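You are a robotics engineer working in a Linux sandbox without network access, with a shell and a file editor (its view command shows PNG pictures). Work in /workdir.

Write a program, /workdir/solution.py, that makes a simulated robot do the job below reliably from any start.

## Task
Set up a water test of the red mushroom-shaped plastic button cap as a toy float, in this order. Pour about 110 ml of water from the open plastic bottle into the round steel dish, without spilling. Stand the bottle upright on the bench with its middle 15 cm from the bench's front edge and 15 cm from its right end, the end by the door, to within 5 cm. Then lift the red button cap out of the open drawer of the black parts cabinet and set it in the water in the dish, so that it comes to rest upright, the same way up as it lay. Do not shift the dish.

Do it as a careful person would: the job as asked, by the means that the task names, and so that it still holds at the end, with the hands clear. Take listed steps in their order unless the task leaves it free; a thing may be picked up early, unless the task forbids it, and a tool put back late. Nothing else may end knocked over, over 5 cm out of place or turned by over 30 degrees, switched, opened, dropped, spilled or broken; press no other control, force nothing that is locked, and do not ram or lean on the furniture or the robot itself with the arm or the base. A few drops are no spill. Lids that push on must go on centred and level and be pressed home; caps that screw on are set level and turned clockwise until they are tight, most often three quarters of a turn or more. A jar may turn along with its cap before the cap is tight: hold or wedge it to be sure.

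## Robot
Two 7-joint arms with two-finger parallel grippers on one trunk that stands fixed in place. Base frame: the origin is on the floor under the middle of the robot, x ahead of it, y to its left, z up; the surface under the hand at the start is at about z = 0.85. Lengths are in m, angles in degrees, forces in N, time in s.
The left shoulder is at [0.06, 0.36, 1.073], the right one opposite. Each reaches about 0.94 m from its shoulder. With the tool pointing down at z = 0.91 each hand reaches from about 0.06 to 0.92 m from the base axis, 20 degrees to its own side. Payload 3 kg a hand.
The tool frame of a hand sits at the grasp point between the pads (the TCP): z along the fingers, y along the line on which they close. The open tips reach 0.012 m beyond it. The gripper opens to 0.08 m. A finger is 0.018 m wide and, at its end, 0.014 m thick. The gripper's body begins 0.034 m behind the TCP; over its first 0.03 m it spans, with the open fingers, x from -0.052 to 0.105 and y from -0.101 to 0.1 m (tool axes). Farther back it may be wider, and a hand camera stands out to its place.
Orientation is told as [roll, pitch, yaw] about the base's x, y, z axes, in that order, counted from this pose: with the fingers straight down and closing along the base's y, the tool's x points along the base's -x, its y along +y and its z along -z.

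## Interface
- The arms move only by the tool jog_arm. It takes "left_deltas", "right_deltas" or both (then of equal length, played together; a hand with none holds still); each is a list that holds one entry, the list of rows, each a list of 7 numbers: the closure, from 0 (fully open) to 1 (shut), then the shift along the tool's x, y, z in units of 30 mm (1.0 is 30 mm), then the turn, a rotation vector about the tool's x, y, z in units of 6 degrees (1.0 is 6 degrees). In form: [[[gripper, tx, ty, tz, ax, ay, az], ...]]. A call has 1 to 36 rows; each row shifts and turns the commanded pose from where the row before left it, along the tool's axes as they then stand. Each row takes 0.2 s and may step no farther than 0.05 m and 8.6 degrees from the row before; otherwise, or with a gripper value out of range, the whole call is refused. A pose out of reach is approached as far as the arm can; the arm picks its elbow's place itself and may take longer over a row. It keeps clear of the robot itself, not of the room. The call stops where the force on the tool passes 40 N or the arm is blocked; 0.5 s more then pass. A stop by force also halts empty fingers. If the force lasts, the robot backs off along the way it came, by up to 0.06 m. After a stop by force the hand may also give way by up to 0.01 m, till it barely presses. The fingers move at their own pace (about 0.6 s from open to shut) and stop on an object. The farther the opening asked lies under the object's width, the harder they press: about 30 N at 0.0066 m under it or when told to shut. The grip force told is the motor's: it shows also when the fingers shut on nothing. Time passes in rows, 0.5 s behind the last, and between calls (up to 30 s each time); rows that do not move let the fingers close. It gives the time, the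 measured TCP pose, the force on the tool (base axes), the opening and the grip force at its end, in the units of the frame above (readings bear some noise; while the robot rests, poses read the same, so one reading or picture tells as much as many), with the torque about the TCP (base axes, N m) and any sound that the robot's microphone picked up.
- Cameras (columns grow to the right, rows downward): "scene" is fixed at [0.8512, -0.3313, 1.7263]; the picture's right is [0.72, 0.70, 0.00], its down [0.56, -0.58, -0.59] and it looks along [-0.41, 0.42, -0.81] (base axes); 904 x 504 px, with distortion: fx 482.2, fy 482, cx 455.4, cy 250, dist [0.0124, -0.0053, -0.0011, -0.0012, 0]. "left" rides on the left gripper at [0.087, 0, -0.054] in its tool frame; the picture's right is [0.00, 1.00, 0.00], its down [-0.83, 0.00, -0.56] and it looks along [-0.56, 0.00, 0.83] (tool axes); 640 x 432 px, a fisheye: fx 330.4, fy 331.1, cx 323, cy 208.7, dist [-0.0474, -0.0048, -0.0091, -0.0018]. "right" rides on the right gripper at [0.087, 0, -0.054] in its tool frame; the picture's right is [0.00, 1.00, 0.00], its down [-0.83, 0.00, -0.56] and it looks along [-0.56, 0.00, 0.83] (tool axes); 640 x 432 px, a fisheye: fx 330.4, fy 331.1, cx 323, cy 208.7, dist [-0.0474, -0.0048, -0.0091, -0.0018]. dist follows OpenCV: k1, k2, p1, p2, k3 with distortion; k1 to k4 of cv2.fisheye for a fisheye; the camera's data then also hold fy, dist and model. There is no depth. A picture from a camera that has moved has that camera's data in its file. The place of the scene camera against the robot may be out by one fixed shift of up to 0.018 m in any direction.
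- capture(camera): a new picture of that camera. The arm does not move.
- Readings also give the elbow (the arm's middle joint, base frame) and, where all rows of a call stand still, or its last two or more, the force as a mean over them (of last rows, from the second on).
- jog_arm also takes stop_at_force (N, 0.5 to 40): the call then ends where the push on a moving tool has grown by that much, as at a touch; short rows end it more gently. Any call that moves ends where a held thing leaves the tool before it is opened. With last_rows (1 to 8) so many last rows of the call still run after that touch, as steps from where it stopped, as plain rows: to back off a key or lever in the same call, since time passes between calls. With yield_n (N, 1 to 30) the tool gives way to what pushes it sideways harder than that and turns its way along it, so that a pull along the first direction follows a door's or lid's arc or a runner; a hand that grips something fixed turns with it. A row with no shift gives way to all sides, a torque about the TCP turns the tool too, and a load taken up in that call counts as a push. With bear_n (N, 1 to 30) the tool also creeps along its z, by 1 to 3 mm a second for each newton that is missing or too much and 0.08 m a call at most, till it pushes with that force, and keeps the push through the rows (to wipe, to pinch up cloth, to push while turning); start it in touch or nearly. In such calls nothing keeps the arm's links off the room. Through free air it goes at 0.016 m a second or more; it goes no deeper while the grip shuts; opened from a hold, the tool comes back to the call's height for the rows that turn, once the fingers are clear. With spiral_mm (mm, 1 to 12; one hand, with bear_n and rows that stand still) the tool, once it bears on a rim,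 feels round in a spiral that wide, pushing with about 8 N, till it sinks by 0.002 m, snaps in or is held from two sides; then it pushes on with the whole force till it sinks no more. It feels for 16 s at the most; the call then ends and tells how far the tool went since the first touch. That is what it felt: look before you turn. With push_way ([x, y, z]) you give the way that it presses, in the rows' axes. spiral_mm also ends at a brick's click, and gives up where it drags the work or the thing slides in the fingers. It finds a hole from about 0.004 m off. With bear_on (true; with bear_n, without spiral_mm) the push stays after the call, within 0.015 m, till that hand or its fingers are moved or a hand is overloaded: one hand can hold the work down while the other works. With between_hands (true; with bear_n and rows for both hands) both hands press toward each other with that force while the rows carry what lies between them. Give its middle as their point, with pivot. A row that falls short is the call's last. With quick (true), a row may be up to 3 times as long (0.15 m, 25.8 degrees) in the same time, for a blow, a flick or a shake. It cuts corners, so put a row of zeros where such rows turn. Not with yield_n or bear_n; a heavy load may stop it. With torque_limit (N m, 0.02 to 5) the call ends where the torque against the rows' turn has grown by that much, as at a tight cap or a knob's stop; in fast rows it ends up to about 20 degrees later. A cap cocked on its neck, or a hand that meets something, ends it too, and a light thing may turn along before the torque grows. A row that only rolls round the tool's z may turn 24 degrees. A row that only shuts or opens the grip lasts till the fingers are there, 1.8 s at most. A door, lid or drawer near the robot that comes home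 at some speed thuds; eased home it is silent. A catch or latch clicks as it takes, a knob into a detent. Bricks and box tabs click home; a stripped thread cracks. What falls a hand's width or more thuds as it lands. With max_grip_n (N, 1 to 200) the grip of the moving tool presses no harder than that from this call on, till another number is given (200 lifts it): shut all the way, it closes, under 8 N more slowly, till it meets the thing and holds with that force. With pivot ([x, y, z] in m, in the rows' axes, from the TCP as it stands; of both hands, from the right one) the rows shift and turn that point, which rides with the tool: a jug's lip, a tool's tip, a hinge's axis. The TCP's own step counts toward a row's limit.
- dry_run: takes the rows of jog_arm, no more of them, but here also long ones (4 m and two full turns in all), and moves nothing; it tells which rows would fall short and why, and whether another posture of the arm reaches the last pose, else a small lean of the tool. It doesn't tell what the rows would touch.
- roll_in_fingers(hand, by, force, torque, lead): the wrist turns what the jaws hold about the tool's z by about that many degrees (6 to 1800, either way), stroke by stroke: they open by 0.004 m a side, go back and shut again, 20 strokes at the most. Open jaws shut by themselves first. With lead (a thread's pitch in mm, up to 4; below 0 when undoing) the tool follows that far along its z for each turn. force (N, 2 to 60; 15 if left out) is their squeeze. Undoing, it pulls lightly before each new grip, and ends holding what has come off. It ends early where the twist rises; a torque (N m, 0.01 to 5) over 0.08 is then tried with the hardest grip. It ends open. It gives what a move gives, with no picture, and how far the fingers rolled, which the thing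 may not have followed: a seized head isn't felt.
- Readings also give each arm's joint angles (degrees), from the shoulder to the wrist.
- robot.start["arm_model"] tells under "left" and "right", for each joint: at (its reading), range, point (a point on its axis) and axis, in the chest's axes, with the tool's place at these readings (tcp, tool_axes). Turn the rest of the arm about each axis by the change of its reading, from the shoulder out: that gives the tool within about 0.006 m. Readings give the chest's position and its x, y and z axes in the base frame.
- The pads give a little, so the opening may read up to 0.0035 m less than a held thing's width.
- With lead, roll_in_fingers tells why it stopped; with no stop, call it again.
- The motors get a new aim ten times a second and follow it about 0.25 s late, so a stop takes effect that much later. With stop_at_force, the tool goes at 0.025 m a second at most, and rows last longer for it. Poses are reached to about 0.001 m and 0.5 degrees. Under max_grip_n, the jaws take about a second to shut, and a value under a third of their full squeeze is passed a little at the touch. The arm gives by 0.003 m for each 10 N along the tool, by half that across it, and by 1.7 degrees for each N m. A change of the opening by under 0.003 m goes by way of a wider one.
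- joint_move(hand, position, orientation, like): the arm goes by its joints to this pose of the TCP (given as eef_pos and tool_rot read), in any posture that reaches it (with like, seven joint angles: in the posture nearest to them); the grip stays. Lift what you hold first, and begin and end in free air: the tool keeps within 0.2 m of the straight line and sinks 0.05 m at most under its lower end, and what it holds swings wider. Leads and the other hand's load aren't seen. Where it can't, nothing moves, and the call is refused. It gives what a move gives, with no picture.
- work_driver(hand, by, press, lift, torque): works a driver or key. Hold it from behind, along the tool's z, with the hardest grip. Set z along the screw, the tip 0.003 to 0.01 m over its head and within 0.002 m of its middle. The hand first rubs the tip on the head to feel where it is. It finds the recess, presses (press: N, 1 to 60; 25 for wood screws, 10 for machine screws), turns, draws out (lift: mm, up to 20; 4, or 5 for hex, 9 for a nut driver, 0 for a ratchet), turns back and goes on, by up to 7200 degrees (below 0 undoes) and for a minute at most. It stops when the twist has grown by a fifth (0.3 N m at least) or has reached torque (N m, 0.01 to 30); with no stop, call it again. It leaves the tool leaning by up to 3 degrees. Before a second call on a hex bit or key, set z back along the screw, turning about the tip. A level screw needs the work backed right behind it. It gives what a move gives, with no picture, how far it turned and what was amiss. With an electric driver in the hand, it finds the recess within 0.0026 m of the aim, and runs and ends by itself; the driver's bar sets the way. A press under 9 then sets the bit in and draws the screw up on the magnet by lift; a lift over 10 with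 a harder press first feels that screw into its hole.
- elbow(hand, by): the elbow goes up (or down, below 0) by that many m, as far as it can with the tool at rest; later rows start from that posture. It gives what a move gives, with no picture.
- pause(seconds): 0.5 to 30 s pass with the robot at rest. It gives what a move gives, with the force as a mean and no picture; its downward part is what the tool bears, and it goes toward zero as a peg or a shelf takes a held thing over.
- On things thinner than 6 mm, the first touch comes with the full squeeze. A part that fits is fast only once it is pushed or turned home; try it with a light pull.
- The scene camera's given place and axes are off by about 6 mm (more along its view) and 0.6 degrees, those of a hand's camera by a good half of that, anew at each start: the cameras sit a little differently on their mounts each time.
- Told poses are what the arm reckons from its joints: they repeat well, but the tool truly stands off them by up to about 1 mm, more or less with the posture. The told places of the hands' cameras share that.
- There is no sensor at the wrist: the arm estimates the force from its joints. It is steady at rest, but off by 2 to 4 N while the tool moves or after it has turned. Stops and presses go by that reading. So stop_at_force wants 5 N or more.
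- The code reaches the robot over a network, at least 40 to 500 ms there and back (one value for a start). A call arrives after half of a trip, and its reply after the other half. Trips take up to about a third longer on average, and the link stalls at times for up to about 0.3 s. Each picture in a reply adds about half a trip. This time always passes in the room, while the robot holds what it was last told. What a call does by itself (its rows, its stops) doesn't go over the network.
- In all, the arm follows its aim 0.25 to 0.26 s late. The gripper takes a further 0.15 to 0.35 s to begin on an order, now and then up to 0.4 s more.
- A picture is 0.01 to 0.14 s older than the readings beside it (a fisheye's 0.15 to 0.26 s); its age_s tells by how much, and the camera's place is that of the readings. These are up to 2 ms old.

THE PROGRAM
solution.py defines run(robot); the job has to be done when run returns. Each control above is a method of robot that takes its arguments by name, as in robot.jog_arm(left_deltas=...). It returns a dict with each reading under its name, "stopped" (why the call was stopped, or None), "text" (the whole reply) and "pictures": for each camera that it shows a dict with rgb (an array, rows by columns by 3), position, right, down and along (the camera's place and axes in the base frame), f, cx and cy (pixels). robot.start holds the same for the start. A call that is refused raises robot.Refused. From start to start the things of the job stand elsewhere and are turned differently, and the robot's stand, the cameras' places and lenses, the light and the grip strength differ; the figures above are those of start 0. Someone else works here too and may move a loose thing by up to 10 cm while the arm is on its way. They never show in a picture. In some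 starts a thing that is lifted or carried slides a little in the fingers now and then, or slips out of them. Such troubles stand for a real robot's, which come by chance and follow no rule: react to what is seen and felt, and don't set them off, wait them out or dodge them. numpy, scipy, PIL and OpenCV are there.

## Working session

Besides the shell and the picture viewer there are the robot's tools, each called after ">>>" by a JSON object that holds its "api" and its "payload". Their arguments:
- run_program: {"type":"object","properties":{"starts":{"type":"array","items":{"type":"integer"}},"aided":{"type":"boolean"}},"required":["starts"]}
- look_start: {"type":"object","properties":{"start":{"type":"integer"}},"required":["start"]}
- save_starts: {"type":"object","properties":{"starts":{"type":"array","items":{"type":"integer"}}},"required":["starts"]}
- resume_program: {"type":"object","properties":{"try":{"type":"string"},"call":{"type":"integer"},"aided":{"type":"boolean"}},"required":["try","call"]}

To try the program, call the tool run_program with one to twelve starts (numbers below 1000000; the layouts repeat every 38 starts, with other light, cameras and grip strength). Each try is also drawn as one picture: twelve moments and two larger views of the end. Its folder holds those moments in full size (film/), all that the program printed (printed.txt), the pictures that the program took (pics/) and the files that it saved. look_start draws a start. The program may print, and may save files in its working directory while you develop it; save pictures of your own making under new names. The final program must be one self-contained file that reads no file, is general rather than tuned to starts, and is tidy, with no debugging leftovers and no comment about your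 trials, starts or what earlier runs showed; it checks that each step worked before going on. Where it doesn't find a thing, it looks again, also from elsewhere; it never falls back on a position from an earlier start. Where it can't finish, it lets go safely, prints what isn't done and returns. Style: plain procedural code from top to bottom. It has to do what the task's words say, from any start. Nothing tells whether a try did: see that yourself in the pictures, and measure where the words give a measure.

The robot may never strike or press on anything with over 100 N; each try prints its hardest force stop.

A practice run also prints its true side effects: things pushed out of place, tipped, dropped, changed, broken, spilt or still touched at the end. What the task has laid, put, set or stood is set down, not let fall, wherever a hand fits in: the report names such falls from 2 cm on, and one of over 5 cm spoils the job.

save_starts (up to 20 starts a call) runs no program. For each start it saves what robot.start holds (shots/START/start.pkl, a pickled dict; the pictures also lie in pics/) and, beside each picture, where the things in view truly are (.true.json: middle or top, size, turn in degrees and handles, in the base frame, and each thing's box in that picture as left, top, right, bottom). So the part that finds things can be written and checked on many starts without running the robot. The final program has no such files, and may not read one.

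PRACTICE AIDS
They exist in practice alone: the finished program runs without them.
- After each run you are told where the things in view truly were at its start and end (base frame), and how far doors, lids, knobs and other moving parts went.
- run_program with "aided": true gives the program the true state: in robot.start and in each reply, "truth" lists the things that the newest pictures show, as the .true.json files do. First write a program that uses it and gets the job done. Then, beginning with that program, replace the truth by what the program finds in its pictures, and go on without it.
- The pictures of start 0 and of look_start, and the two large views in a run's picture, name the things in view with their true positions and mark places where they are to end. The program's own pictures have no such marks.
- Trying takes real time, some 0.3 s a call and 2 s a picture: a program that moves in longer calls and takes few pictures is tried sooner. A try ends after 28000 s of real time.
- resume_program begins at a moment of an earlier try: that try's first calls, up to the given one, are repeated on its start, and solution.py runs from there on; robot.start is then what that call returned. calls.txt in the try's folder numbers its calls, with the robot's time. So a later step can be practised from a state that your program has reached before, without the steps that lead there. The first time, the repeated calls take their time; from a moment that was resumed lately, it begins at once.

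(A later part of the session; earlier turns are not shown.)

```bash
cd /workdir && wc -l src/*.py && cat src/a_head.py src/b_geom.py src/c_motion.py
```

```text
   93 src/a_head.py
  201 src/b_geom.py
  131 src/c_motion.py
  195 src/d_vision.py
   29 src/dev.py
   83 src/e_find.py
  203 src/f_bottle.py
  163 src/g_cap.py
   55 src/h_run.py
 1153 total
"""Pour water into the dish, stand the bottle by the bench's corner, float the button cap.

A pose is [x, y, z, heading, dip]: the TCP, the compass direction in which the fingers
lean and their angle under the level (degrees), with the camera on top. Headings are not
wrapped, so they also tell which way round the wrist is wound.
"""
import cv2
import numpy as np
from scipy import ndimage
from scipy.optimize import least_squares
from scipy.spatial.transform import Rotation

UP = np.array([0.0, 0.0, 1.0])
LEVEL = np.eye(3)
HANDS = ("left", "right")
SIDE = {"left": 1.0, "right": -1.0}
OTHER = {"left": "right", "right": "left"}

# The job.
POUR_ML = 110.0
GOAL_FROM_EDGES = 0.15
BENCH_Z = 0.85
SAFE_Z = BENCH_Z + 0.25
CARRY_Z = BENCH_Z + 0.07
BOTTLE_HAND = "right"
ATTEMPTS = 8

# Shapes of the things (m).
BOTTLE_RADIUS = 0.029
BOTTLE_HEIGHT = 0.158
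MOUTH_RADIUS = 0.013
RING_RADIUS = 0.016
RING_HEIGHT = 0.141
WATERLINE_RADIUS = 0.0278
BOTTLE_ML_PER_M = 2510.0
DISH_RADIUS = 0.0516
DISH_HEIGHT = 0.0347
DISH_FLOOR = 0.0035
DISH_ML_PER_M = 6500.0
LID_HEIGHT = 0.016
CAP_RADIUS = 0.019
CAP_RIM_HEIGHT = 0.011
STEM_RADIUS = 0.011
DRAWER_HEIGHT = 0.06

# Corners of the cabinet, of its open drawer and of the equipment beside it, from the cap in that drawer.
FURNITURE = {"cabinet": np.array([[0.06, -0.075, -0.06], [0.3, 0.43, 0.34]]),
             "drawer": np.array([[-0.058, -0.06, -0.06], [0.07, 0.06, 0.008]]),
             "equipment": np.array([[-0.36, 0.49, -0.06], [0.3, 1.5, 0.02]])}

# What stays in the bottle (ml) when it is held at a tilt (degrees).
KEPT_ML = (30.0, 70.0, 96.0, 128.0, 200.0, 250.0)
KEPT_AT_TILT = (98.7, 92.8, 89.7, 86.5, 79.0, 73.7)

# The circle by which each thing is known (the bottle's blue ring, the rims of the dish and the cap):
# the shade in which it shows, the share of it that must show, its size, and its height over the bench.
CIRCLES = {
    "bottle": dict(shade="blue", share=0.5, radius=RING_RADIUS, rounding=0.0012,
                   height=RING_HEIGHT, height_doubt=0.001, size_weight=0.3),
    "dish": dict(shade="grey", share=0.5, radius=DISH_RADIUS, rounding=0.0,
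                 height=DISH_HEIGHT, height_doubt=0.0005, size_weight=1.0),
    "cap": dict(shade="red", share=0.7, radius=CAP_RADIUS, rounding=0.003,
                height=DRAWER_HEIGHT, height_doubt=0.01, size_weight=0.1),
}

# The hand's camera, and how far it may sit off its told place (m, radians).
CAMERA_PLACE = np.array([0.087, 0.0, -0.054])
CAMERA_SIGHT = np.array([-0.56, 0.0, 0.828])
FIELD_OF_VIEW = np.radians(60)
MOUNT_DOUBT = np.array([0.003, 0.003, 0.006, 0.007, 0.007, 0.007])

# Balls (x, y, z, radius) that cover the hand, in tool axes.
HAND_BALLS = np.array(
    [[0, y, -0.055, 0.023] for y in (-0.08, -0.04, 0, 0.04, 0.08)]
    + [[0, y, -0.085, 0.028] for y in (-0.075, -0.035, 0.035, 0.075)]
    + [[0, y, -0.125, 0.028] for y in (-0.062, 0.062)]
    + [[-0.036, 0, -0.074, 0.02], [-0.036, 0, -0.094, 0.02], [0.087, 0, -0.054, 0.02],
       [0, 0, -0.14, 0.045], [0, 0, -0.19, 0.047], [0, 0, -0.235, 0.05]])
FINGER_BALLS = np.array([[0, y, -0.01, 0.025] for y in (-0.04, 0, 0.04)])
FULL_OPENING = 0.08

# Balls (back from the wrist, aside, radius) that cover the forearm.
FOREARM_BALLS = [(0.0, 0.0, 0.056), (0.0, 0.08, 0.054), (0.07, 0.08, 0.05), (0.14, 0.05, 0.055),
                 (0.2, 0.01, 0.062), (0.26, 0.0, 0.06), (0.32, 0.0, 0.065), (0.384, 0.0, 0.065)]

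# How the bottle is held: height of the grasp, dip of the fingers, its axis beyond the TCP.
GRASP_HEIGHT = 0.08
GRASP_DIP = 10.0
GRASP_DEPTH = 0.003

# How the cap is taken: an opening that fits the drawer, and the TCP's height for an upturned stem.
CAP_OPENING = 0.047
STEM_GRASP_HEIGHT = 0.026


class Setback(Exception):
    """A step of the job did not work."""


# ---------------------------------------------------------------- geometry

def unit(v):
    return v / np.linalg.norm(v, axis=-1, keepdims=True)


def compass(heading):
    a = np.radians(heading)
    return np.stack([np.cos(a), np.sin(a), np.zeros_like(a)], -1)


def pitched(angle):
    return Rotation.from_euler("y", angle, degrees=True).as_matrix()


def tool_axes(pose):
    """Rotation matrices (columns x, y, z) of one pose or of an array of poses."""
    ahead = compass(pose[..., 3])
    dip = np.radians(pose[..., 4])[..., None]
    x = np.sin(dip) * ahead + np.cos(dip) * UP
    z = np.cos(dip) * ahead - np.sin(dip) * UP
    return np.stack([x, np.cross(z, x), z], -1)


def pose_with(tool_point, place, heading, dip):
    """The pose that brings a point given in tool axes to a place."""
    pose = np.array([*place, heading, dip], float)
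    pose[:3] -= tool_axes(pose) @ tool_point
    return pose


def view_pose(target, distance, heading, dip):
    return pose_with(CAMERA_PLACE + distance * CAMERA_SIGHT, target, heading, dip)


def shifted(pose, shift):
    return pose + np.r_[shift, 0.0, 0.0]


def raised(pose, z):
    return shifted(pose, max(0.0, z - pose[2]) * UP)


def apart(a, b):
    """The distance of two places as seen from above."""
    return np.linalg.norm(a[:2] - b[:2])


def on_bench(place):
    return np.r_[place[:2], BENCH_Z]


# ---------------------------------------------------------------- planning

def arm_model(start, hand):
    told = start["arm_model"][hand]
    chest, axes = np.array(start["chest position"]), np.array(start["chest axes"])
    return dict(at=np.array(told["at"]), range=np.array(told["range"]),
                point=np.array(told["point"]) @ axes + chest,
                axis=unit(np.array(told["axis"]) @ axes),
                tcp=np.array(told["tcp"]) @ axes + chest,
                tool=Rotation.from_matrix((np.array(told["tool_axes"]) @ axes).T).as_matrix())


def forward(arm, joints):
    """TCP, tool axes, joint points and joint axes for each row of joint angles."""
    turn = np.tile(np.eye(3), (len(joints), 1, 1))
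    shift = np.zeros((len(joints), 3))
    points, axes = [], []
    for i, (point, axis) in enumerate(zip(arm["point"], arm["axis"])):
        points.append(turn @ point + shift)
        axes.append(turn @ axis)
        change = np.outer(joints[:, i] - arm["at"][i], axis)
        turn = turn @ Rotation.from_rotvec(change, degrees=True).as_matrix()
        shift = points[-1] - turn @ point
    return turn @ arm["tcp"] + shift, turn @ arm["tool"], np.stack(points, 1), np.stack(axes, 1)


def step_joints(arm, joints, poses):
    """The nearest joint angles that reach the poses, the distance left, and how far from singular they are."""
    wanted = tool_axes(poses)
    for _ in range(4):
        tcp, tool, points, axes = forward(arm, joints)
        twist = Rotation.from_matrix(wanted @ tool.transpose(0, 2, 1)).as_rotvec()
        error = np.hstack([poses[:, :3] - tcp, 0.3 * twist])
        rates = np.concatenate([np.cross(axes, tcp[:, None] - points), 0.3 * axes], 2)
        square = rates.transpose(0, 2, 1) @ rates + 5e-5 * np.eye(6)
        change = np.degrees(rates @ np.linalg.solve(square, error[..., None]))[..., 0]
        joints = np.clip(joints + np.clip(change, -15, 15), *arm["range"].T)
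    return joints, np.linalg.norm(error, axis=1), np.linalg.svd(rates, compute_uv=False)[:, -1]


def arm_balls(arm, joints, tool_balls):
    """Centres and radii of balls that cover the tool, then the wrist, the forearm and the elbow."""
    tcp, tool, points, axes = forward(arm, joints)
    elbow, wrist = points[:, 3], points[:, 4]
    forearm = axes[:, 4] * np.sign(axes[0, 4] @ (wrist - elbow)[0])
    links = [((wrist + points[:, 6]) / 2, 0.05)]
    links += [(wrist - back * forearm + aside * axes[:, 5], radius) for back, aside, radius in FOREARM_BALLS]
    links += [(elbow + aside * axes[:, 3], 0.068) for aside in (-0.055, 0.055)]
    on_tool = tcp[:, None] + tool_balls[:, :3] @ tool.transpose(0, 2, 1)
    return (np.concatenate([on_tool, np.stack([centre for centre, _ in links], 1)], 1),
            np.r_[tool_balls[:, 3], [radius for _, radius in links]])


def gap_to_post(points, top, radius):
    beside = np.linalg.norm(points[..., :2] - top[:2], axis=-1) - radius
    return np.hypot(np.maximum(beside, 0), np.maximum(points[..., 2] - top[2], 0))


def gap_to_box(points, low, high):
    return np.linalg.norm(np.maximum(np.maximum(low - points, points - high), 0), axis=-1)


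def clearance(job, hand, joints, load, ignore):
    """Least distance of the arm and its load from the room, for each row of joints."""
    tool_balls = np.vstack([load, FINGER_BALLS, HAND_BALLS])
    centres, radii = arm_balls(job["arm"][hand], joints, tool_balls)
    other = job["arm"][OTHER[hand]]
    others, other_radii = arm_balls(other, joint_angles(job, OTHER[hand])[None], HAND_BALLS)
    gap = (np.linalg.norm(centres[:, :, None] - others[0], axis=-1) - other_radii).min(2) - 0.03
    gap = np.minimum(gap, gap_to_post(centres, other["point"][0] + 0.1 * UP, 0.15))
    if "bottle" in job["at"] and "bottle" not in ignore and job["held"] != "bottle":
        mouth = job["at"]["bottle"]["centre"] + (BOTTLE_HEIGHT - RING_HEIGHT) * UP
        gap = np.minimum(gap, gap_to_post(centres, mouth, BOTTLE_RADIUS))
    tool, body = slice(len(tool_balls)), slice(len(load) + len(FINGER_BALLS), None)
    shoulder = job["arm"][hand]["point"][0]
    gap[:, tool] = np.minimum(gap[:, tool], gap_to_post(centres[:, tool], shoulder + 0.2 * UP, 0.13))
    gap[:, body] = np.minimum(gap[:, body], centres[:, body, 2] - BENCH_Z - LID_HEIGHT)
    if "dish" in job["at"] and "dish" not in ignore:
        gap = np.minimum(gap, gap_to_post(centres, job["at"]["dish"]["centre"], DISH_RADIUS))
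    for name, corners in FURNITURE.items():
        if job["drawer"] is not None and name not in ignore:
            gap = np.minimum(gap, gap_to_box(centres, *(job["drawer"] + corners)))
    return (gap - radii).min(1)


def rate_paths(job, hand, paths, load, ignore):
    """How safely the arm can follow each path: over 0 it can, at 1 it has room to spare.

    ignore maps a thing's name to the legs, counted from the end, on which the hand may come close to it.
    """
    arm, paths = job["arm"][hand], np.array(paths)
    joints = np.tile(joint_angles(job, hand), (len(paths), 1))
    here = np.tile(job["pose"][hand], (len(paths), 1))
    worst = np.ones(paths.shape[:2])
    for leg in range(paths.shape[1]):
        way = paths[:, leg] - here
        near = [name for name, legs in ignore.items() if leg - paths.shape[1] in legs]
        steps = int(max(np.abs(way[:, :3]).max() / 0.025, np.abs(way[:, 3:]).max() / 6)) + 1
        for share in np.arange(1, steps + 1) / steps:
            joints, miss, freedom = step_joints(arm, joints, here + share * way)
            slack = np.minimum(joints - arm["range"][:, 0], arm["range"][:, 1] - joints).min(1)
            room = clearance(job, hand, joints, np.reshape(load, (-1, 4)), near)
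            worst[:, leg] = np.min([worst[:, leg], (slack - 2) / 15, 1.2 - miss / 0.002,
                                    (140 - np.abs(joints[:, 2])) / 80, freedom / 0.07, room / 0.025], axis=0)
        here = paths[:, leg]
    return worst.min(1), worst.mean(1)


def best_path(job, hand, paths, load=(), ignore=None, costs=0.0, enough=0.7):
    """The detour, if one is needed, that leads to the safest of the paths, and that path."""
    here, side = job["pose"][hand], SIDE[hand]
    turning = np.abs(np.array(paths)[:, 0, 3] - here[3])
    best, choice = -np.inf, None
    for hub, lowest in ((None, 0.0), (0.12, 0.0), (0.36, 0.0), (0.2, SAFE_Z)):
        detours = [[] for _ in paths]
        for detour, path in zip(detours, paths if hub else []):
            z = max(here[2], path[0][2], lowest)
            detour += [np.array([0.45, side * hub, z, side * np.clip(side * end[3], 20, 220),
                                 end[4] if job["held"] else 75.0]) for end in (here, path[0])]
            if lowest:
                detour[:] = [raised(here, z), *detour, raised(path[0], z)]
        routes = [detour + list(path) for detour, path in zip(detours, paths)]
        worst, mean = rate_paths(job, hand, routes, load, ignore or {})
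        merit = worst + 0.3 * mean - turning / 2000 - np.asarray(costs) - 0.05 * len(detours[0])
        k = np.argmax(np.where(worst > 0.1, merit, -np.inf))
        if worst[k] > 0.1 and merit[k] > best:
            best, choice = merit[k], (detours[k], list(paths[k]))
            job["rating"] = worst[k]  # DEV
            if worst[k] >= enough:
                break
    if choice is None:
        raise Setback(f"the {hand} arm has no safe way to go")
    dev("  plan", hand, round(job["rating"], 2), len(choice[0]), choice[1][-1].round(3))  # DEV
    return choice


def headings(hand):
    """The headings that the wrist of a hand can be wound to."""
    return SIDE[hand] * np.arange(-120.0, 291.0, 10.0)


def joint_angles(job, hand):
    return np.array(job["reply"][hand + "_joint angles"], float)


# ---------------------------------------------------------------- moving

def measured(job, hand):
    """The TCP and the tool's axes as the arm reads them."""
    turn = Rotation.from_euler("xyz", job["reply"][hand + "_tool_rot"], degrees=True)
    return np.array(job["reply"][hand + "_eef_pos"]), turn.as_matrix() @ np.diag([-1.0, 1.0, -1.0])


def measured_pose(job, hand, near_heading):
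    tcp, axes = measured(job, hand)
    heading = np.degrees(np.arctan2(axes[0, 1], -axes[1, 1]))
    heading += 360 * np.round((near_heading - heading) / 360)
    return np.r_[tcp, heading, np.degrees(np.arctan2(-axes[2, 2], axes[2, 0]))]


def jog(job, hand, poses, **options):
    """One call that takes the hand through the poses, a row each; gives why it stopped, if it did."""
    tcp, axes = measured(job, hand)
    rows = []
    for pose in poses:
        turn = Rotation.from_matrix(axes.T @ tool_axes(pose)).as_rotvec(degrees=True)
        turn *= 8.5 / max(np.linalg.norm(turn), 8.5)
        rows.append([job["closure"][hand], *((pose[:3] - tcp) @ axes / 0.03).tolist(), *(turn / 6).tolist()])
        tcp, axes = pose[:3], axes @ Rotation.from_rotvec(turn, degrees=True).as_matrix()
    job["reply"] = job["robot"].jog_arm(**{hand + "_deltas": [rows]}, **options)
    tcp, axes = measured(job, hand)
    misses = [np.linalg.norm(p[:3] - tcp) + 0.1 * np.linalg.norm(tool_axes(p) - axes) for p in poses]
    job["pose"][hand] = measured_pose(job, hand, poses[int(np.argmin(misses))][3])
    dev_jog(job, hand, poses)  # DEV
    if job["held"] and job["reply"][job["holder"] + "_opening"] < job["width"] - 0.012:
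        lost, job["held"] = job["held"], None
        expect(job, lost, np.r_[tcp[:2], resting_z(job, lost, tcp)])
        raise Setback(f"the {lost} slipped out of the fingers")
    return job["reply"]["stopped"] or (misses[-1] > 0.012 and "the arm fell short") or None


def eased(start, end, rows):
    share = np.arange(1, rows + 1) / rows
    return list(start + np.multiply.outer(share * share * (3 - 2 * share), end - start))


def try_move(job, hand, path, pace=1.0, **options):
    """Go from pose to pose, easing in and out; gives why it stopped, if it did."""
    calls, here = [[]], job["pose"][hand]
    for pose in path:
        way = pose - here
        rows = 1.5 * max(np.linalg.norm(way[:3]) / 0.045, np.linalg.norm(way[3:]) / 8.0) / pace
        parts = int(rows // 34) + 1
        for part in range(parts):
            poses = eased(here + way * part / parts, here + way * (part + 1) / parts, int(rows / parts) + 2)
            if len(calls[-1]) + len(poses) > 36:
                calls.append([])
            calls[-1] += poses
        here = pose
    for poses in calls:
        stopped = poses and jog(job, hand, poses, **options)
        if stopped:
            return stopped
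    return None


def move(job, hand, path, pace=1.0, **options):
    stopped = try_move(job, hand, path, pace, **options)
    if stopped:
        raise Setback(f"the {hand} arm was stopped ({stopped})")


def screw(job, hand, roll, advance):
    """Roll the hand about its fingers and move it along them; gives why it stopped, if it did."""
    row = [job["closure"][hand], 0.0, 0.0, advance / 0.03 / 15, 0.0, 0.0, float(roll) / 6 / 15]
    job["reply"] = job["robot"].jog_arm(**{hand + "_deltas": [[row] * 15]})
    job["pose"][hand][:3] = measured(job, hand)[0]
    dev_jog(job, hand, [job["pose"][hand]])  # DEV
    return job["reply"]["stopped"]


def set_opening(job, hand, opening, rows=3, **options):
    """Open or shut the fingers in place; gives the opening that they came to."""
    job["closure"][hand] = float(np.clip(1 - opening / FULL_OPENING, 0, 1))
    jog(job, hand, [job["pose"][hand]] * rows, **options)
    return job["reply"][hand + "_opening"]


def go(job, hand, paths, pace=1.0, **planning):
    """Go to the first pose of the safest of the paths; gives that path."""
    detour, path = best_path(job, hand, paths, **planning)
    move(job, hand, detour + path[:1], pace)
    return path


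def feel_to(job, hand, pose, slack):
    """Go slowly to a pose, stopping at a touch; tells whether the hand came within slack of it."""
    for force in (6, 9):
        try_move(job, hand, [pose], 0.3, stop_at_force=force)
        if np.linalg.norm(job["pose"][hand][:3] - pose[:3]) < slack:
            return True
    return False


def grip(job, hand, thing, width, force):
    opening = set_opening(job, hand, 0.0, rows=8, max_grip_n=force)
    if abs(opening - width) > 0.006:
        raise Setback(f"the fingers missed the {thing}")
    job.update(held=thing, holder=hand, width=opening)


def release(job, hand, opening):
    job["held"] = None
    set_opening(job, hand, opening, rows=5)


def go_home(job, hand, heading):
    """Bring the empty hand high before its shoulder, and there put the arm into its easiest posture."""
    here, side = raised(job["pose"][hand], SAFE_Z), SIDE[hand]
    home = [0.58, 0.2 * side, SAFE_Z + 0.08]
    move(job, hand, [here, np.r_[home, side * np.clip(side * here[3], 30, 220), 90.0]])
    job["reply"] = job["robot"].joint_move(hand=hand, position=home, orientation=[0.0, 0.0, heading % 360 - 180],
                                           like=[17.0, 0.0, 0.0, 103.0, 0.0, 77.0, side * heading - 163])
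    job["pose"][hand] = measured_pose(job, hand, heading)
    dev_jog(job, hand, [np.r_[home, heading, 90]])  # DEV


def use_hand(job, hand):
    """Put the other arm out of the way."""
    other, side = OTHER[hand], -SIDE[hand]
    if job["hand"] == other:
        go_home(job, other, 180 * side)
        move(job, other, [np.array([0.3, 0.7 * side, SAFE_Z + 0.1, 210 * side, 90.0])])
    job["hand"] = hand
```

```bash
cd /workdir && cat src/d_vision.py src/e_find.py
```

```text
# ---------------------------------------------------------------- pictures

def make_view(picture, hand, mount):
    """A picture's camera, and its shades of colour on a scale of logarithms."""
    red, green, blue = cv2.split(np.log(cv2.GaussianBlur(np.asarray(picture["rgb"], np.float32), (0, 0), 0.8) + 10))
    grey = (red + green + blue) / 3
    return dict(hand=hand, mount=mount, place=np.array(picture["position"], float),
                axes=np.array([picture[way] for way in ("right", "down", "along")], float),
                focal=np.array([picture["f"], picture["fy"]]), middle=np.array([picture["cx"], picture["cy"]]),
                lens=[*picture["dist"][3::-1], 1.0],
                grey=grey, pale=blue, blue=blue - red - 0.5 * grey, tint=blue + green - 2 * red,
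                red=red - green - 0.7 * np.abs(cv2.GaussianBlur(green - blue, (0, 0), 1.5)))


def take_view(job, hand):
    reply = job["robot"].capture(camera=hand)
    dev_pic(job, hand, reply)  # DEV
    return make_view(reply["pictures"][hand], hand, job["mount"][hand])


def project(view, points):
    """The pixels at which points show through the fisheye; far outside the picture where they do not."""
    axes = Rotation.from_rotvec(view["mount"][3:]).as_matrix().T @ view["axes"]
    local = (points - view["place"] - view["mount"][:3] @ view["axes"]) @ axes.T
    off_axis = np.hypot(local[..., :1], local[..., 1:2]) + 1e-9
    angle = np.arctan2(off_axis, local[..., 2:])
    pixels = local[..., :2] * (angle * np.polyval(view["lens"], angle ** 2) / off_axis) * view["focal"]
    return np.where(angle < FIELD_OF_VIEW, pixels + view["middle"], -1000.0)


def sample(image, pixels):
    """The image at a table of pixels; NaN outside of it."""
    return cv2.remap(image, pixels.astype(np.float32), None, cv2.INTER_LINEAR, borderValue=np.nan)


def flatten(view, shade, origin, size, axes=LEVEL):
    """The picture laid on a plane, one cell for each millimetre from the origin on."""
    cells = np.moveaxis(np.indices(size), 0, -1)
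    return sample(view[shade], project(view, origin + cells @ axes[:, :2].T / 1000))


def likeness(view, thing, origin, size, axes=LEVEL):
    """For each cell of a plane, the share of the thing's circle that shows around it."""
    radius = 1000 * CIRCLES[thing]["radius"]
    pad = int(radius) + 6
    flat = flatten(view, CIRCLES[thing]["shade"], origin - axes[:, :2].sum(1) * pad / 1000, np.add(size, 2 * pad), axes)
    flat = cv2.GaussianBlur(flat, (0, 0), 0.7)
    slope = np.nan_to_num(cv2.Sobel(flat, -1, 0, 1) + 1j * cv2.Sobel(flat, -1, 1, 0)) / 8
    grain = slope ** 2 / (np.abs(slope) ** 2 + 0.03 ** 2)

    def beside(image, angle, outward):
        i, j = pad + np.rint((radius + outward) * np.array([np.cos(angle), np.sin(angle)])).astype(int)
        return image[i:i + size[0], j:j + size[1]]

    angles = np.radians(np.arange(0, 360, 10))
    total = np.zeros(size, np.float32)
    for a in angles:
        if thing == "bottle":
            shows = np.tanh((beside(flat, a, -1.5) - np.maximum(beside(flat, a, -6), beside(flat, a, 3))) / 0.1)
        elif thing == "cap":
            shows = np.tanh((beside(flat, a, -3) - np.maximum(beside(flat, a, 3), 0.15)) / 0.25)
        else:
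            shows = (beside(grain, a, 0) * np.exp(-2j * a)).real
        total += np.nan_to_num(shows)
    return total / len(angles)


def search(view, thing, middle, span, axes=LEVEL):
    """The share of the thing's circle that shows, and its centre, at the best place within span of middle."""
    size = np.rint(2000 * np.array(span[:2])).astype(int) + 1
    finds = []
    for height in np.linspace(-span[2], span[2], 2 * min(int(np.ceil(span[2] / 0.0015)), 14) + 1):
        origin = middle + axes @ [-span[0], -span[1], height]
        shares = likeness(view, thing, origin, size, axes)
        broad = ndimage.gaussian_filter(shares, 1.0)
        i, j = np.unravel_index(np.argmax(broad), size)
        finds.append((broad[i, j], shares[i, j], origin + axes @ [i, j, 0] / 1000))
    return max(finds, key=lambda find: find[0])[1:]


def misfit(outline, view, centre):
    """How far, in m, each point of a traced outline lies outside of the circle round centre."""
    pixels = outline["pixels"] - project(view, centre + outline["rim"])
    return (pixels * outline["outward"]).sum(1) * outline["pixel_size"]


def trace(view, thing, centre, axes, sway):
    """Fit the thing's circle to the edges near it; gives the outline, with its centre and its pitch.

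    The circle may be pitched about the second of the axes by some sway degrees.
    """
    shape, guess, doubt = CIRCLES[thing], np.r_[centre, 0.0], np.array([0.01, 0.01, 0.01, sway])
    circle = (shape["radius"] - shape["rounding"]) * compass(np.arange(0.0, 360.0, 4.0))
    pixel_size = np.linalg.norm(centre + circle @ axes.T - view["place"], axis=1) / view["focal"][0]
    scatter = 0.5 * pixel_size + 0.0001

    def placed(outline, change):
        *place, pitch = guess + change * doubt
        return dict(outline, centre=np.array(place), pitch=pitch, rim=circle @ (axes @ pitched(pitch)).T)

    def errors(outline):
        return misfit(outline, view, outline["centre"]) / scatter

    change = np.zeros(4)
    outline = placed(dict(view=view, pixel_size=pixel_size), change)
    for reach in 1 + np.array([0.003, 0.0015, 0.001]) / pixel_size.mean():
        pixels = project(view, outline["centre"] + outline["rim"])
        outward = unit((np.roll(pixels, -1, 0) - np.roll(pixels, 1, 0))[:, ::-1] * [-1, 1] + 1e-9)
        steps, step = np.linspace(-reach, reach, 81, retstep=True)
        across = steps + (shape["rounding"] / pixel_size)[:, None]
        profile = sample(view[shape["shade"]], pixels[:, None] + across[..., None] * outward[:, None])
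        fall = -ndimage.gaussian_filter(profile, (0.6, 0.6 / step), (0, 1), mode=("wrap", "nearest")) / step
        fall = np.nan_to_num(np.abs(fall) if thing == "dish" else fall)
        best = fall.argmax(1)
        clear = (fall.max(1) > 0.008) & (best > 2) & (best < len(steps) - 3)
        outline.update(pixels=pixels + steps[best, None] * outward, outward=outward * clear[:, None])
        change = least_squares(lambda c: np.r_[errors(placed(outline, c)), c], change, loss="cauchy", x_scale=0.1).x
        outline = placed(outline, change)
    fits = clear & (np.abs(errors(outline)) < 2)
    return dict(outline, outward=outward * fits[:, None], share=fits.mean())


def spot(view, thing, middle, span, axes=LEVEL, sway=0.0):
    """The outline of the thing within span of middle, or None if it does not show there."""
    share, centre = search(view, thing, middle, span, axes)
    outline = trace(view, thing, centre, axes, sway) if share > CIRCLES[thing]["share"] else None
    dev("  spot", thing, round(share, 2), outline and (round(outline["share"], 2), outline["centre"]))  # DEV
    return outline if outline and outline["share"] > 0.45 else None


def in_drawer(job, centre):
    return job["drawer"] is None or apart(centre, job["drawer"]) < 0.05


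def resting_z(job, thing, centre):
    """How high the circle of a thing lies that rests at a place."""
    return BENCH_Z + (CAP_RIM_HEIGHT if thing == "cap" and not in_drawer(job, centre) else CIRCLES[thing]["height"])


def settle(job):
    """Fit how the hands' cameras sit on their mounts, and the places of the things, to all outlines."""
    def errors(values):
        mounts = dict(zip(HANDS, values[:12].reshape(2, 6)))
        parts = [mount / MOUNT_DOUBT for mount in mounts.values()]
        for place, centre in zip(job["places"], values[12:].reshape(-1, 3)):
            shape = CIRCLES[place["thing"]]
            parts.append([(centre[2] - resting_z(job, place["thing"], place["centre"])) / shape["height_doubt"]])
            for outline in place["outlines"]:
                off = misfit(outline, dict(outline["view"], mount=mounts[outline["view"]["hand"]]), centre)
                swelling = off.mean() / outline["share"] * outline["outward"].any(1)
                parts.append((off - (1 - shape["size_weight"]) * swelling) / (0.001 + 2 * outline["pixel_size"]))
        return np.concatenate(parts)

    start = np.concatenate([job["mount"][hand] for hand in HANDS] + [place["centre"] for place in job["places"]])
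    values = least_squares(errors, start, x_scale=0.001).x
    job["mount"] = dict(zip(HANDS, values[:12].reshape(2, 6)))
    for place, centre in zip(job["places"], values[12:].reshape(-1, 3)):
        place["centre"] = centre


def bench_edge(views, origin, size, axes):
    """How far along the first axis the last straight line lies at which the bench's plane turns paler."""
    flat = np.hstack([flatten(view, "pale", origin, size, axes) for view in views])
    step = np.tanh((flat[8:] - flat[:-8]) / 0.25)
    straight = ndimage.uniform_filter1d(np.nan_to_num(step), 60, axis=1)
    strength = ndimage.maximum_filter1d(straight, 9, axis=0).sum(1) / (np.isfinite(step).sum(1) + 100)
    lines, count = ndimage.label(strength > 0.45)
    dev("  edge", count, strength[lines == count].max())  # DEV
    if not count:
        raise Setback("an edge of the bench was not found")
    return (np.flatnonzero(lines == count).mean() + 4) / 1000


def waterline(view, foot, axes, amounts):
    """How well a gleaming line with tinted water inside it shows in the held bottle for each amount (ml)."""
    ways = compass(np.arange(-112.0, 113.0, 2.0)) @ axes.T
    grey, tint = view["grey"], cv2.GaussianBlur(view["tint"], (0, 0), 1.5)
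    shifts = 0.0004 * np.mgrid[-14:15, -5:6].reshape(2, -1).T

    def around(image, amount, outward):
        centres = foot + amount / BOTTLE_ML_PER_M * axes[:, 2] + shifts @ axes[:, :2].T
        pixels = project(view, centres[:, None] + (WATERLINE_RADIUS + outward) * ways)
        return cv2.blur(np.nan_to_num(sample(image, pixels)), (5, 1))

    scores = []
    for amount in amounts:
        line = around(grey, amount, 0.0)
        gleam = sum(np.tanh((line - around(grey, amount, outward)) / 0.02) for outward in (-0.0007, 0.0007))
        tinted = around(tint, amount, -0.001) - around(tint, amount, 0.002)
        behind_ring = tinted < -0.15
        shows = np.where(behind_ring, 0.0, gleam + np.tanh(tinted / 0.05)).mean(1) / 3
        scores.append((shows - 0.03 * (np.linalg.norm(shifts, axis=1) / 0.002) ** 1.5).max())
    return np.array(scores)


# ---------------------------------------------------------------- finding

def survey(job):
    """Look over the whole bench with both hands, from other places each time."""
    change = np.array([0.06, 0.07, -0.03, 25.0, 0.0]) * np.sin(job["surveys"] * np.array([2.0, 4.0, 1.0, 5.0, 0.0]))
    job["surveys"] += 1
    views = []
    for hand in HANDS:
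        use_hand(job, hand)
        for pose in ([0.56, 0.2, BENCH_Z + 0.37, 180, 92], [0.48, 0.22, BENCH_Z + 0.43, 180, 62]):
            go(job, hand, [[(pose + change) * [1, SIDE[hand], 1, SIDE[hand], 1]]])
            views.append(take_view(job, hand))
    return views


def expect(job, thing, centre):
    job["at"][thing] = dict(thing=thing, centre=centre, outlines=[])


def guess_place(job, views, thing):
    """Expect the thing where the pictures of a survey agree on it best."""
    origin, size = job["corner"] + CIRCLES[thing]["height"] * UP, (700, 820)
    votes = sum(ndimage.maximum_filter(likeness(view, thing, origin, size), 15).clip(0) ** 3 for view in views)
    votes = ndimage.gaussian_filter(votes, 3)
    places = origin + np.moveaxis(np.indices(size), 0, -1) @ LEVEL[:2] / 1000
    for missed in job["missed"][thing]:
        votes[np.linalg.norm((places - missed)[..., :2], axis=-1) < 0.04] *= 0.5
    expect(job, thing, places[np.unravel_index(np.argmax(votes), size)])
    dev("  guess", thing, job["at"][thing]["centre"], round(votes.max(), 2), round(votes[np.linalg.norm(places - job["at"][thing]["centre"], axis=-1) > 0.06].max(), 2))  # DEV


def look(job, hand, thing, span=0.13, same=0.006):
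    """Find the thing in a new picture, near its last place; gives how far off it was, or None."""
    view, before = take_view(job, hand), job["at"][thing]["centre"]
    outline = spot(view, thing, before, (span, span, 0.006))
    if outline is None:
        return None
    off = np.linalg.norm(project(view, before) - project(view, outline["centre"])) * outline["pixel_size"].mean()
    if off > same or apart(before, outline["centre"]) > 0.03 or not job["at"][thing]["outlines"]:
        expect(job, thing, outline["centre"])
        job["places"].append(job["at"][thing])
    job["at"][thing]["outlines"].append(outline)
    settle(job)
    dev("  look", thing, job["at"][thing]["centre"], "off", round(off, 4), "mount", (job["mount"][hand] * [1e3, 1e3, 1e3, 57, 57, 57]).round(1))  # DEV
    return apart(before, job["at"][thing]["centre"])


def find(job, hand, thing, distance, dip, seen_from=()):
    """Have a close look at the thing, from another side than the headings given; search if it is not there."""
    seen_from, turns = list(seen_from), headings(hand)
    for attempt in range(4):
        if attempt == 2:
            job["missed"][thing].append(job["at"][thing]["centre"])
            guess_place(job, survey(job), thing)
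        use_hand(job, hand)
        costs = 0.5 * np.max([np.cos(np.radians(turns - turn)).clip(-0.5) for turn in seen_from] or [0], axis=0)
        poses = [[view_pose(job["at"][thing]["centre"], distance, turn, dip)] for turn in turns]
        seen_from.append(go(job, hand, poses, costs=costs)[0][3])
        if look(job, hand, thing, same=0.018) is not None:
            return seen_from
    raise Setback(f"the {thing} was not found")


def study_dish(job, hand):
    """Look at the dish from three sides, which also tells how this hand's camera sits."""
    seen_from = []
    for distance, dip in ((0.27, 56.0), (0.27, 56.0), (0.3, 30.0)):
        seen_from = find(job, hand, "dish", distance, dip, seen_from)
    job["calibrated"].add(hand)


def find_things(job):
    views = survey(job)
    front = 0.05 + bench_edge(views, np.array([0.05, -0.2, BENCH_Z]), (500, 600), LEVEL)
    right = -0.7 + bench_edge(views, np.array([front + 0.02, -0.7, BENCH_Z]), (600, 400), LEVEL[:, [1, 0, 2]])
    job["corner"] = np.array([front, right, BENCH_Z])
    for thing in CIRCLES:
        guess_place(job, views, thing)
    job["drawer"] = job["at"]["cap"]["centre"]
    dev("CORNER", job["corner"], job["drawer"] - job["corner"])  # DEV
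    study_dish(job, BOTTLE_HAND)
```

```bash
cd /workdir && cat src/f_bottle.py
```

```text
# ---------------------------------------------------------------- the bottle

def bottle_axes(upright):
    """The axes of the held bottle in those of the tool, from the dip at which it is upright."""
    return tool_axes(np.array([0.0, 0.0, 0.0, 0.0, upright])).T


def bottle_point(job, ahead, height):
    """A point of the held bottle in tool axes."""
    return job["ring"] + bottle_axes(job["upright"]) @ [ahead, 0.0, height - RING_HEIGHT]


def bottle_balls(job):
    return [[*bottle_point(job, 0.0, height), BOTTLE_RADIUS] for height in (0.025, 0.06, 0.1, 0.135)]


def standing_poses(job, place, heading):
    """The hand round the bottle that stands at a place, then drawn back from it, then high above."""
    around = pose_with(bottle_point(job, 0.0, 0.0), on_bench(place), heading, job["upright"])
    back = shifted(around, -0.055 * compass(heading))
    return [around, back, raised(back, SAFE_Z)]


def take_bottle(job):
    hand = BOTTLE_HAND
    job["upright"] = GRASP_DIP
    job["ring"] = bottle_axes(GRASP_DIP)[:, 2] * (RING_HEIGHT - GRASP_HEIGHT) + [0.0, 0.0, GRASP_DEPTH]
    use_hand(job, hand)
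    go_home(job, hand, -130.0)
    find(job, hand, "bottle", 0.2, 50.0)
    paths = [standing_poses(job, job["at"]["bottle"]["centre"], turn)[::-1] for turn in headings(hand)]
    heading = go(job, hand, paths, ignore={"bottle": [-2, -1]}, costs=((headings(hand) + 90) / 300) ** 2)[0][3]
    for stage, span in ((1, 0.13), (0, 0.03)):
        off = look(job, hand, "bottle", span)
        if off is None or off > 0.012:
            raise Setback("the bottle is not where it stood")
        pose = standing_poses(job, job["at"]["bottle"]["centre"], heading)[stage]
        if stage:
            move(job, hand, [pose], 0.6)
        elif not feel_to(job, hand, pose, 0.003):
            raise Setback("the hand met something on its way round the bottle")
    grip(job, hand, "bottle", 2 * BOTTLE_RADIUS, 35)
    move(job, hand, [shifted(pose, 0.07 * UP)], 0.3)


def see_held_bottle(job):
    """Note how the bottle now sits in the fingers; gives the picture, its foot and its axes."""
    view = take_view(job, BOTTLE_HAND)
    tcp, tool = measured(job, BOTTLE_HAND)
    ring = dict(share=0.0)
    for span, turned in ((0.012, 0.0), (0.035, 0.0), (0.035, 14.0), (0.035, 28.0), (0.035, -14.0)):
        outline = spot(view, "bottle", tcp + tool @ job["ring"] - 0.5 * span * UP, (span, 0.008, span),
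                       tool @ bottle_axes(job["upright"] + turned), sway=10.0)
        if outline and outline["share"] > ring["share"]:
            ring = dict(outline, turned=turned - outline["pitch"])
        if ring["share"] > 0.85:
            break
    if ring["share"] < 0.6:
        raise Setback("the bottle was not seen in the fingers")
    if abs(ring["turned"]) > 1.3:
        job["upright"] += ring["turned"]
    job["ring"], axes = (ring["centre"] - tcp) @ tool, tool @ bottle_axes(job["upright"])
    dev("  ring", (job["ring"] @ bottle_axes(job["upright"]) * 1000).round(1), round(ring["turned"], 1), round(job["upright"], 1))  # DEV
    return view, ring["centre"] - RING_HEIGHT * axes[:, 2], axes


def bottle_tilt(job):
    return job["pose"][BOTTLE_HAND][4] - job["upright"]


def well_held(job):
    beyond_pads, _, ring_over_pads = job["ring"] @ bottle_axes(job["upright"])
    return beyond_pads < 0.008 and ring_over_pads > 0.045 and -6 < job["upright"] - GRASP_DIP < 12


def put_bottle(job, place):
    """Stand the held bottle at a place, and see that it stands there."""
    hand = BOTTLE_HAND
    paths = [standing_poses(job, place, turn) for turn in headings(hand)]
    paths = [[shifted(path[0], 0.07 * UP), *path] for path in paths]
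    heading = go(job, hand, paths, 0.6, load=bottle_balls(job))[0][3]
    see_held_bottle(job)
    around = standing_poses(job, place, heading)[0]
    move(job, hand, [shifted(around, 0.02 * UP)], 0.4)
    for force in (5, 7):
        try_move(job, hand, [shifted(around, -0.006 * UP)], 0.07, stop_at_force=force)
        if job["pose"][hand][2] < around[2] + 0.004:
            break
    expect(job, "bottle", on_bench(place) + RING_HEIGHT * UP)
    release(job, hand, FULL_OPENING)
    move(job, hand, standing_poses(job, place, heading)[1:], 0.5)
    off = look(job, hand, "bottle")
    if off is None or off > 0.02:
        raise Setback("the bottle does not stand where it was set down")


def measure_water(job):
    """The ml in the held, upright bottle; where its waterline is faint, look from other places too."""
    amounts, scores = np.arange(*job["water"], 1.5), []
    here = job["pose"][BOTTLE_HAND]
    for rise, turn in ((0.0, 0.0), (0.01, 0.0), (0.04, -15.0), (0.08, 15.0)):
        move(job, BOTTLE_HAND, [np.r_[here[:3] + rise * UP, here[3] + turn, job["upright"]]], 0.4)
        job["robot"].pause(seconds=1.5)
        sight = see_held_bottle(job)
        if abs(bottle_tilt(job)) > 1.2:
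            continue
        scores.append(waterline(*sight, amounts))
        score = ndimage.gaussian_filter1d(np.mean(scores, axis=0), 1.0)
        amount = amounts[np.argmax(score)]
        dev("WATER", amount, round(score.max(), 2), round(score[np.abs(amounts - amount) > 20].max(), 2))  # DEV
        if score.max() > 0.52 - 0.07 * len(scores):
            return amount
    raise Setback("the water in the bottle was not seen")


def tilt_for(kept):
    return np.interp(kept, KEPT_ML, KEPT_AT_TILT)


def pouring_pose(job, heading, tilt, aside=0.0):
    """The hand with the bottle's lip over the dish, as low as the bottle's foot allows."""
    foot_drop = BOTTLE_HEIGHT * np.cos(np.radians(tilt)) + (BOTTLE_RADIUS - MOUTH_RADIUS) * np.sin(np.radians(tilt))
    height = max(DISH_HEIGHT + 0.033, foot_drop + np.interp(tilt, [0, 40, 70], [0.07, 0.06, 0.033]))
    lip = on_bench(job["at"]["dish"]["centre"]) - 0.012 * compass(heading) + aside * compass(heading + 90)
    return pose_with(bottle_point(job, MOUTH_RADIUS, BOTTLE_HEIGHT), lip + height * UP, heading, job["upright"] + tilt)


def bring_to_dish(job):
    """Carry the bottle beside the dish, see where that stands, and go over it; gives the heading."""
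    hand = BOTTLE_HAND
    paths = [[pouring_pose(job, turn, tilt, aside) for tilt in (0, 40)]
             + [pouring_pose(job, turn, tilt) for tilt in (0, 30, 60, 78, 92, 60, 0)]
             for turn in headings(hand) for aside in (-0.1, 0.1)]
    path = go(job, hand, paths, 0.6, load=bottle_balls(job), ignore={"dish": range(-7, 0)})
    move(job, hand, path[1:2], 0.5)
    off = look(job, hand, "dish")
    if off is None or off > 0.015:
        move(job, hand, path[:1], 0.5)
        if off is None:
            put_bottle(job, job["at"]["bottle"]["centre"])
            find(job, hand, "dish", 0.3, 56.0)
        raise Setback("the dish is not where it stood")
    move(job, hand, [pouring_pose(job, path[0][3], 0.0)], 0.5)
    return path[0][3]


def tip_bottle(job, heading, first, last):
    """Tip the bottle slowly from the first tilt to the last, let it run out, and right it."""
    def tip(tilts):
        stopped = jog(job, BOTTLE_HAND, [pouring_pose(job, heading, tilt) for tilt in tilts])
        if stopped:
            raise Setback(f"the arm was stopped while pouring ({stopped})")

    move(job, BOTTLE_HAND, [pouring_pose(job, heading, 0.0)], 0.5)
    try:
        tip(eased(0.0, 58.0, 20))
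        view = see_held_bottle(job)[0]
        dev("  under", search(view, "dish", job["at"]["dish"]["centre"], (0.01, 0.01, 0.0)))  # DEV
        if search(view, "dish", job["at"]["dish"]["centre"], (0.01, 0.01, 0.0))[0] < 0.3:
            raise Setback("the dish was not seen under the bottle's mouth")
        tip(eased(bottle_tilt(job), first, 14))
        tip(np.linspace(first, last, 30))
        tip([last] * 36)
        dev("TILT", last, bottle_tilt(job))  # DEV
    finally:
        if job["held"]:
            tip(eased(bottle_tilt(job), 0.0, 24))


def pour_water(job):
    """Pour most of the water, see in the bottle how much that was, and then pour the rest."""
    if not job["held"]:
        take_bottle(job)
    water = measure_water(job)
    job.setdefault("full", water)
    heading = bring_to_dish(job)
    extra = 0.0
    for share in (0.7, 1.0, 1.0, 1.0):
        aim, upright = job["full"] - share * POUR_ML, job["upright"]
        if water < aim + 6:
            continue
        if not well_held(job):
            put_bottle(job, job["at"]["bottle"]["centre"])
            raise Setback("the bottle slid in the fingers and needs a new grip")
        job["water"] = (max(aim - 50, 30.0), water + 10)
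        tip_bottle(job, heading, tilt_for(water) + extra - 3, tilt_for(aim) + extra)
        water = measure_water(job)
        if job["upright"] == upright:
            extra += np.clip(0.8 * (tilt_for(aim) - tilt_for(water)), -2.0, 1.5)
    poured = job["full"] - water
    if poured < 0.9 * POUR_ML:
        raise Setback(f"only {poured:.0f} ml came out")
    print(f"Poured {poured:.0f} ml.")


def stand_bottle(job):
    if not job["held"]:
        take_bottle(job)
    goal = job["corner"] + [GOAL_FROM_EDGES, GOAL_FROM_EDGES, 0.0]
    from_dish = goal - on_bench(job["at"]["dish"]["centre"])
    put_bottle(job, goal + unit(from_dish) * np.clip(0.11 - np.linalg.norm(from_dish), 0.0, 0.035))
```

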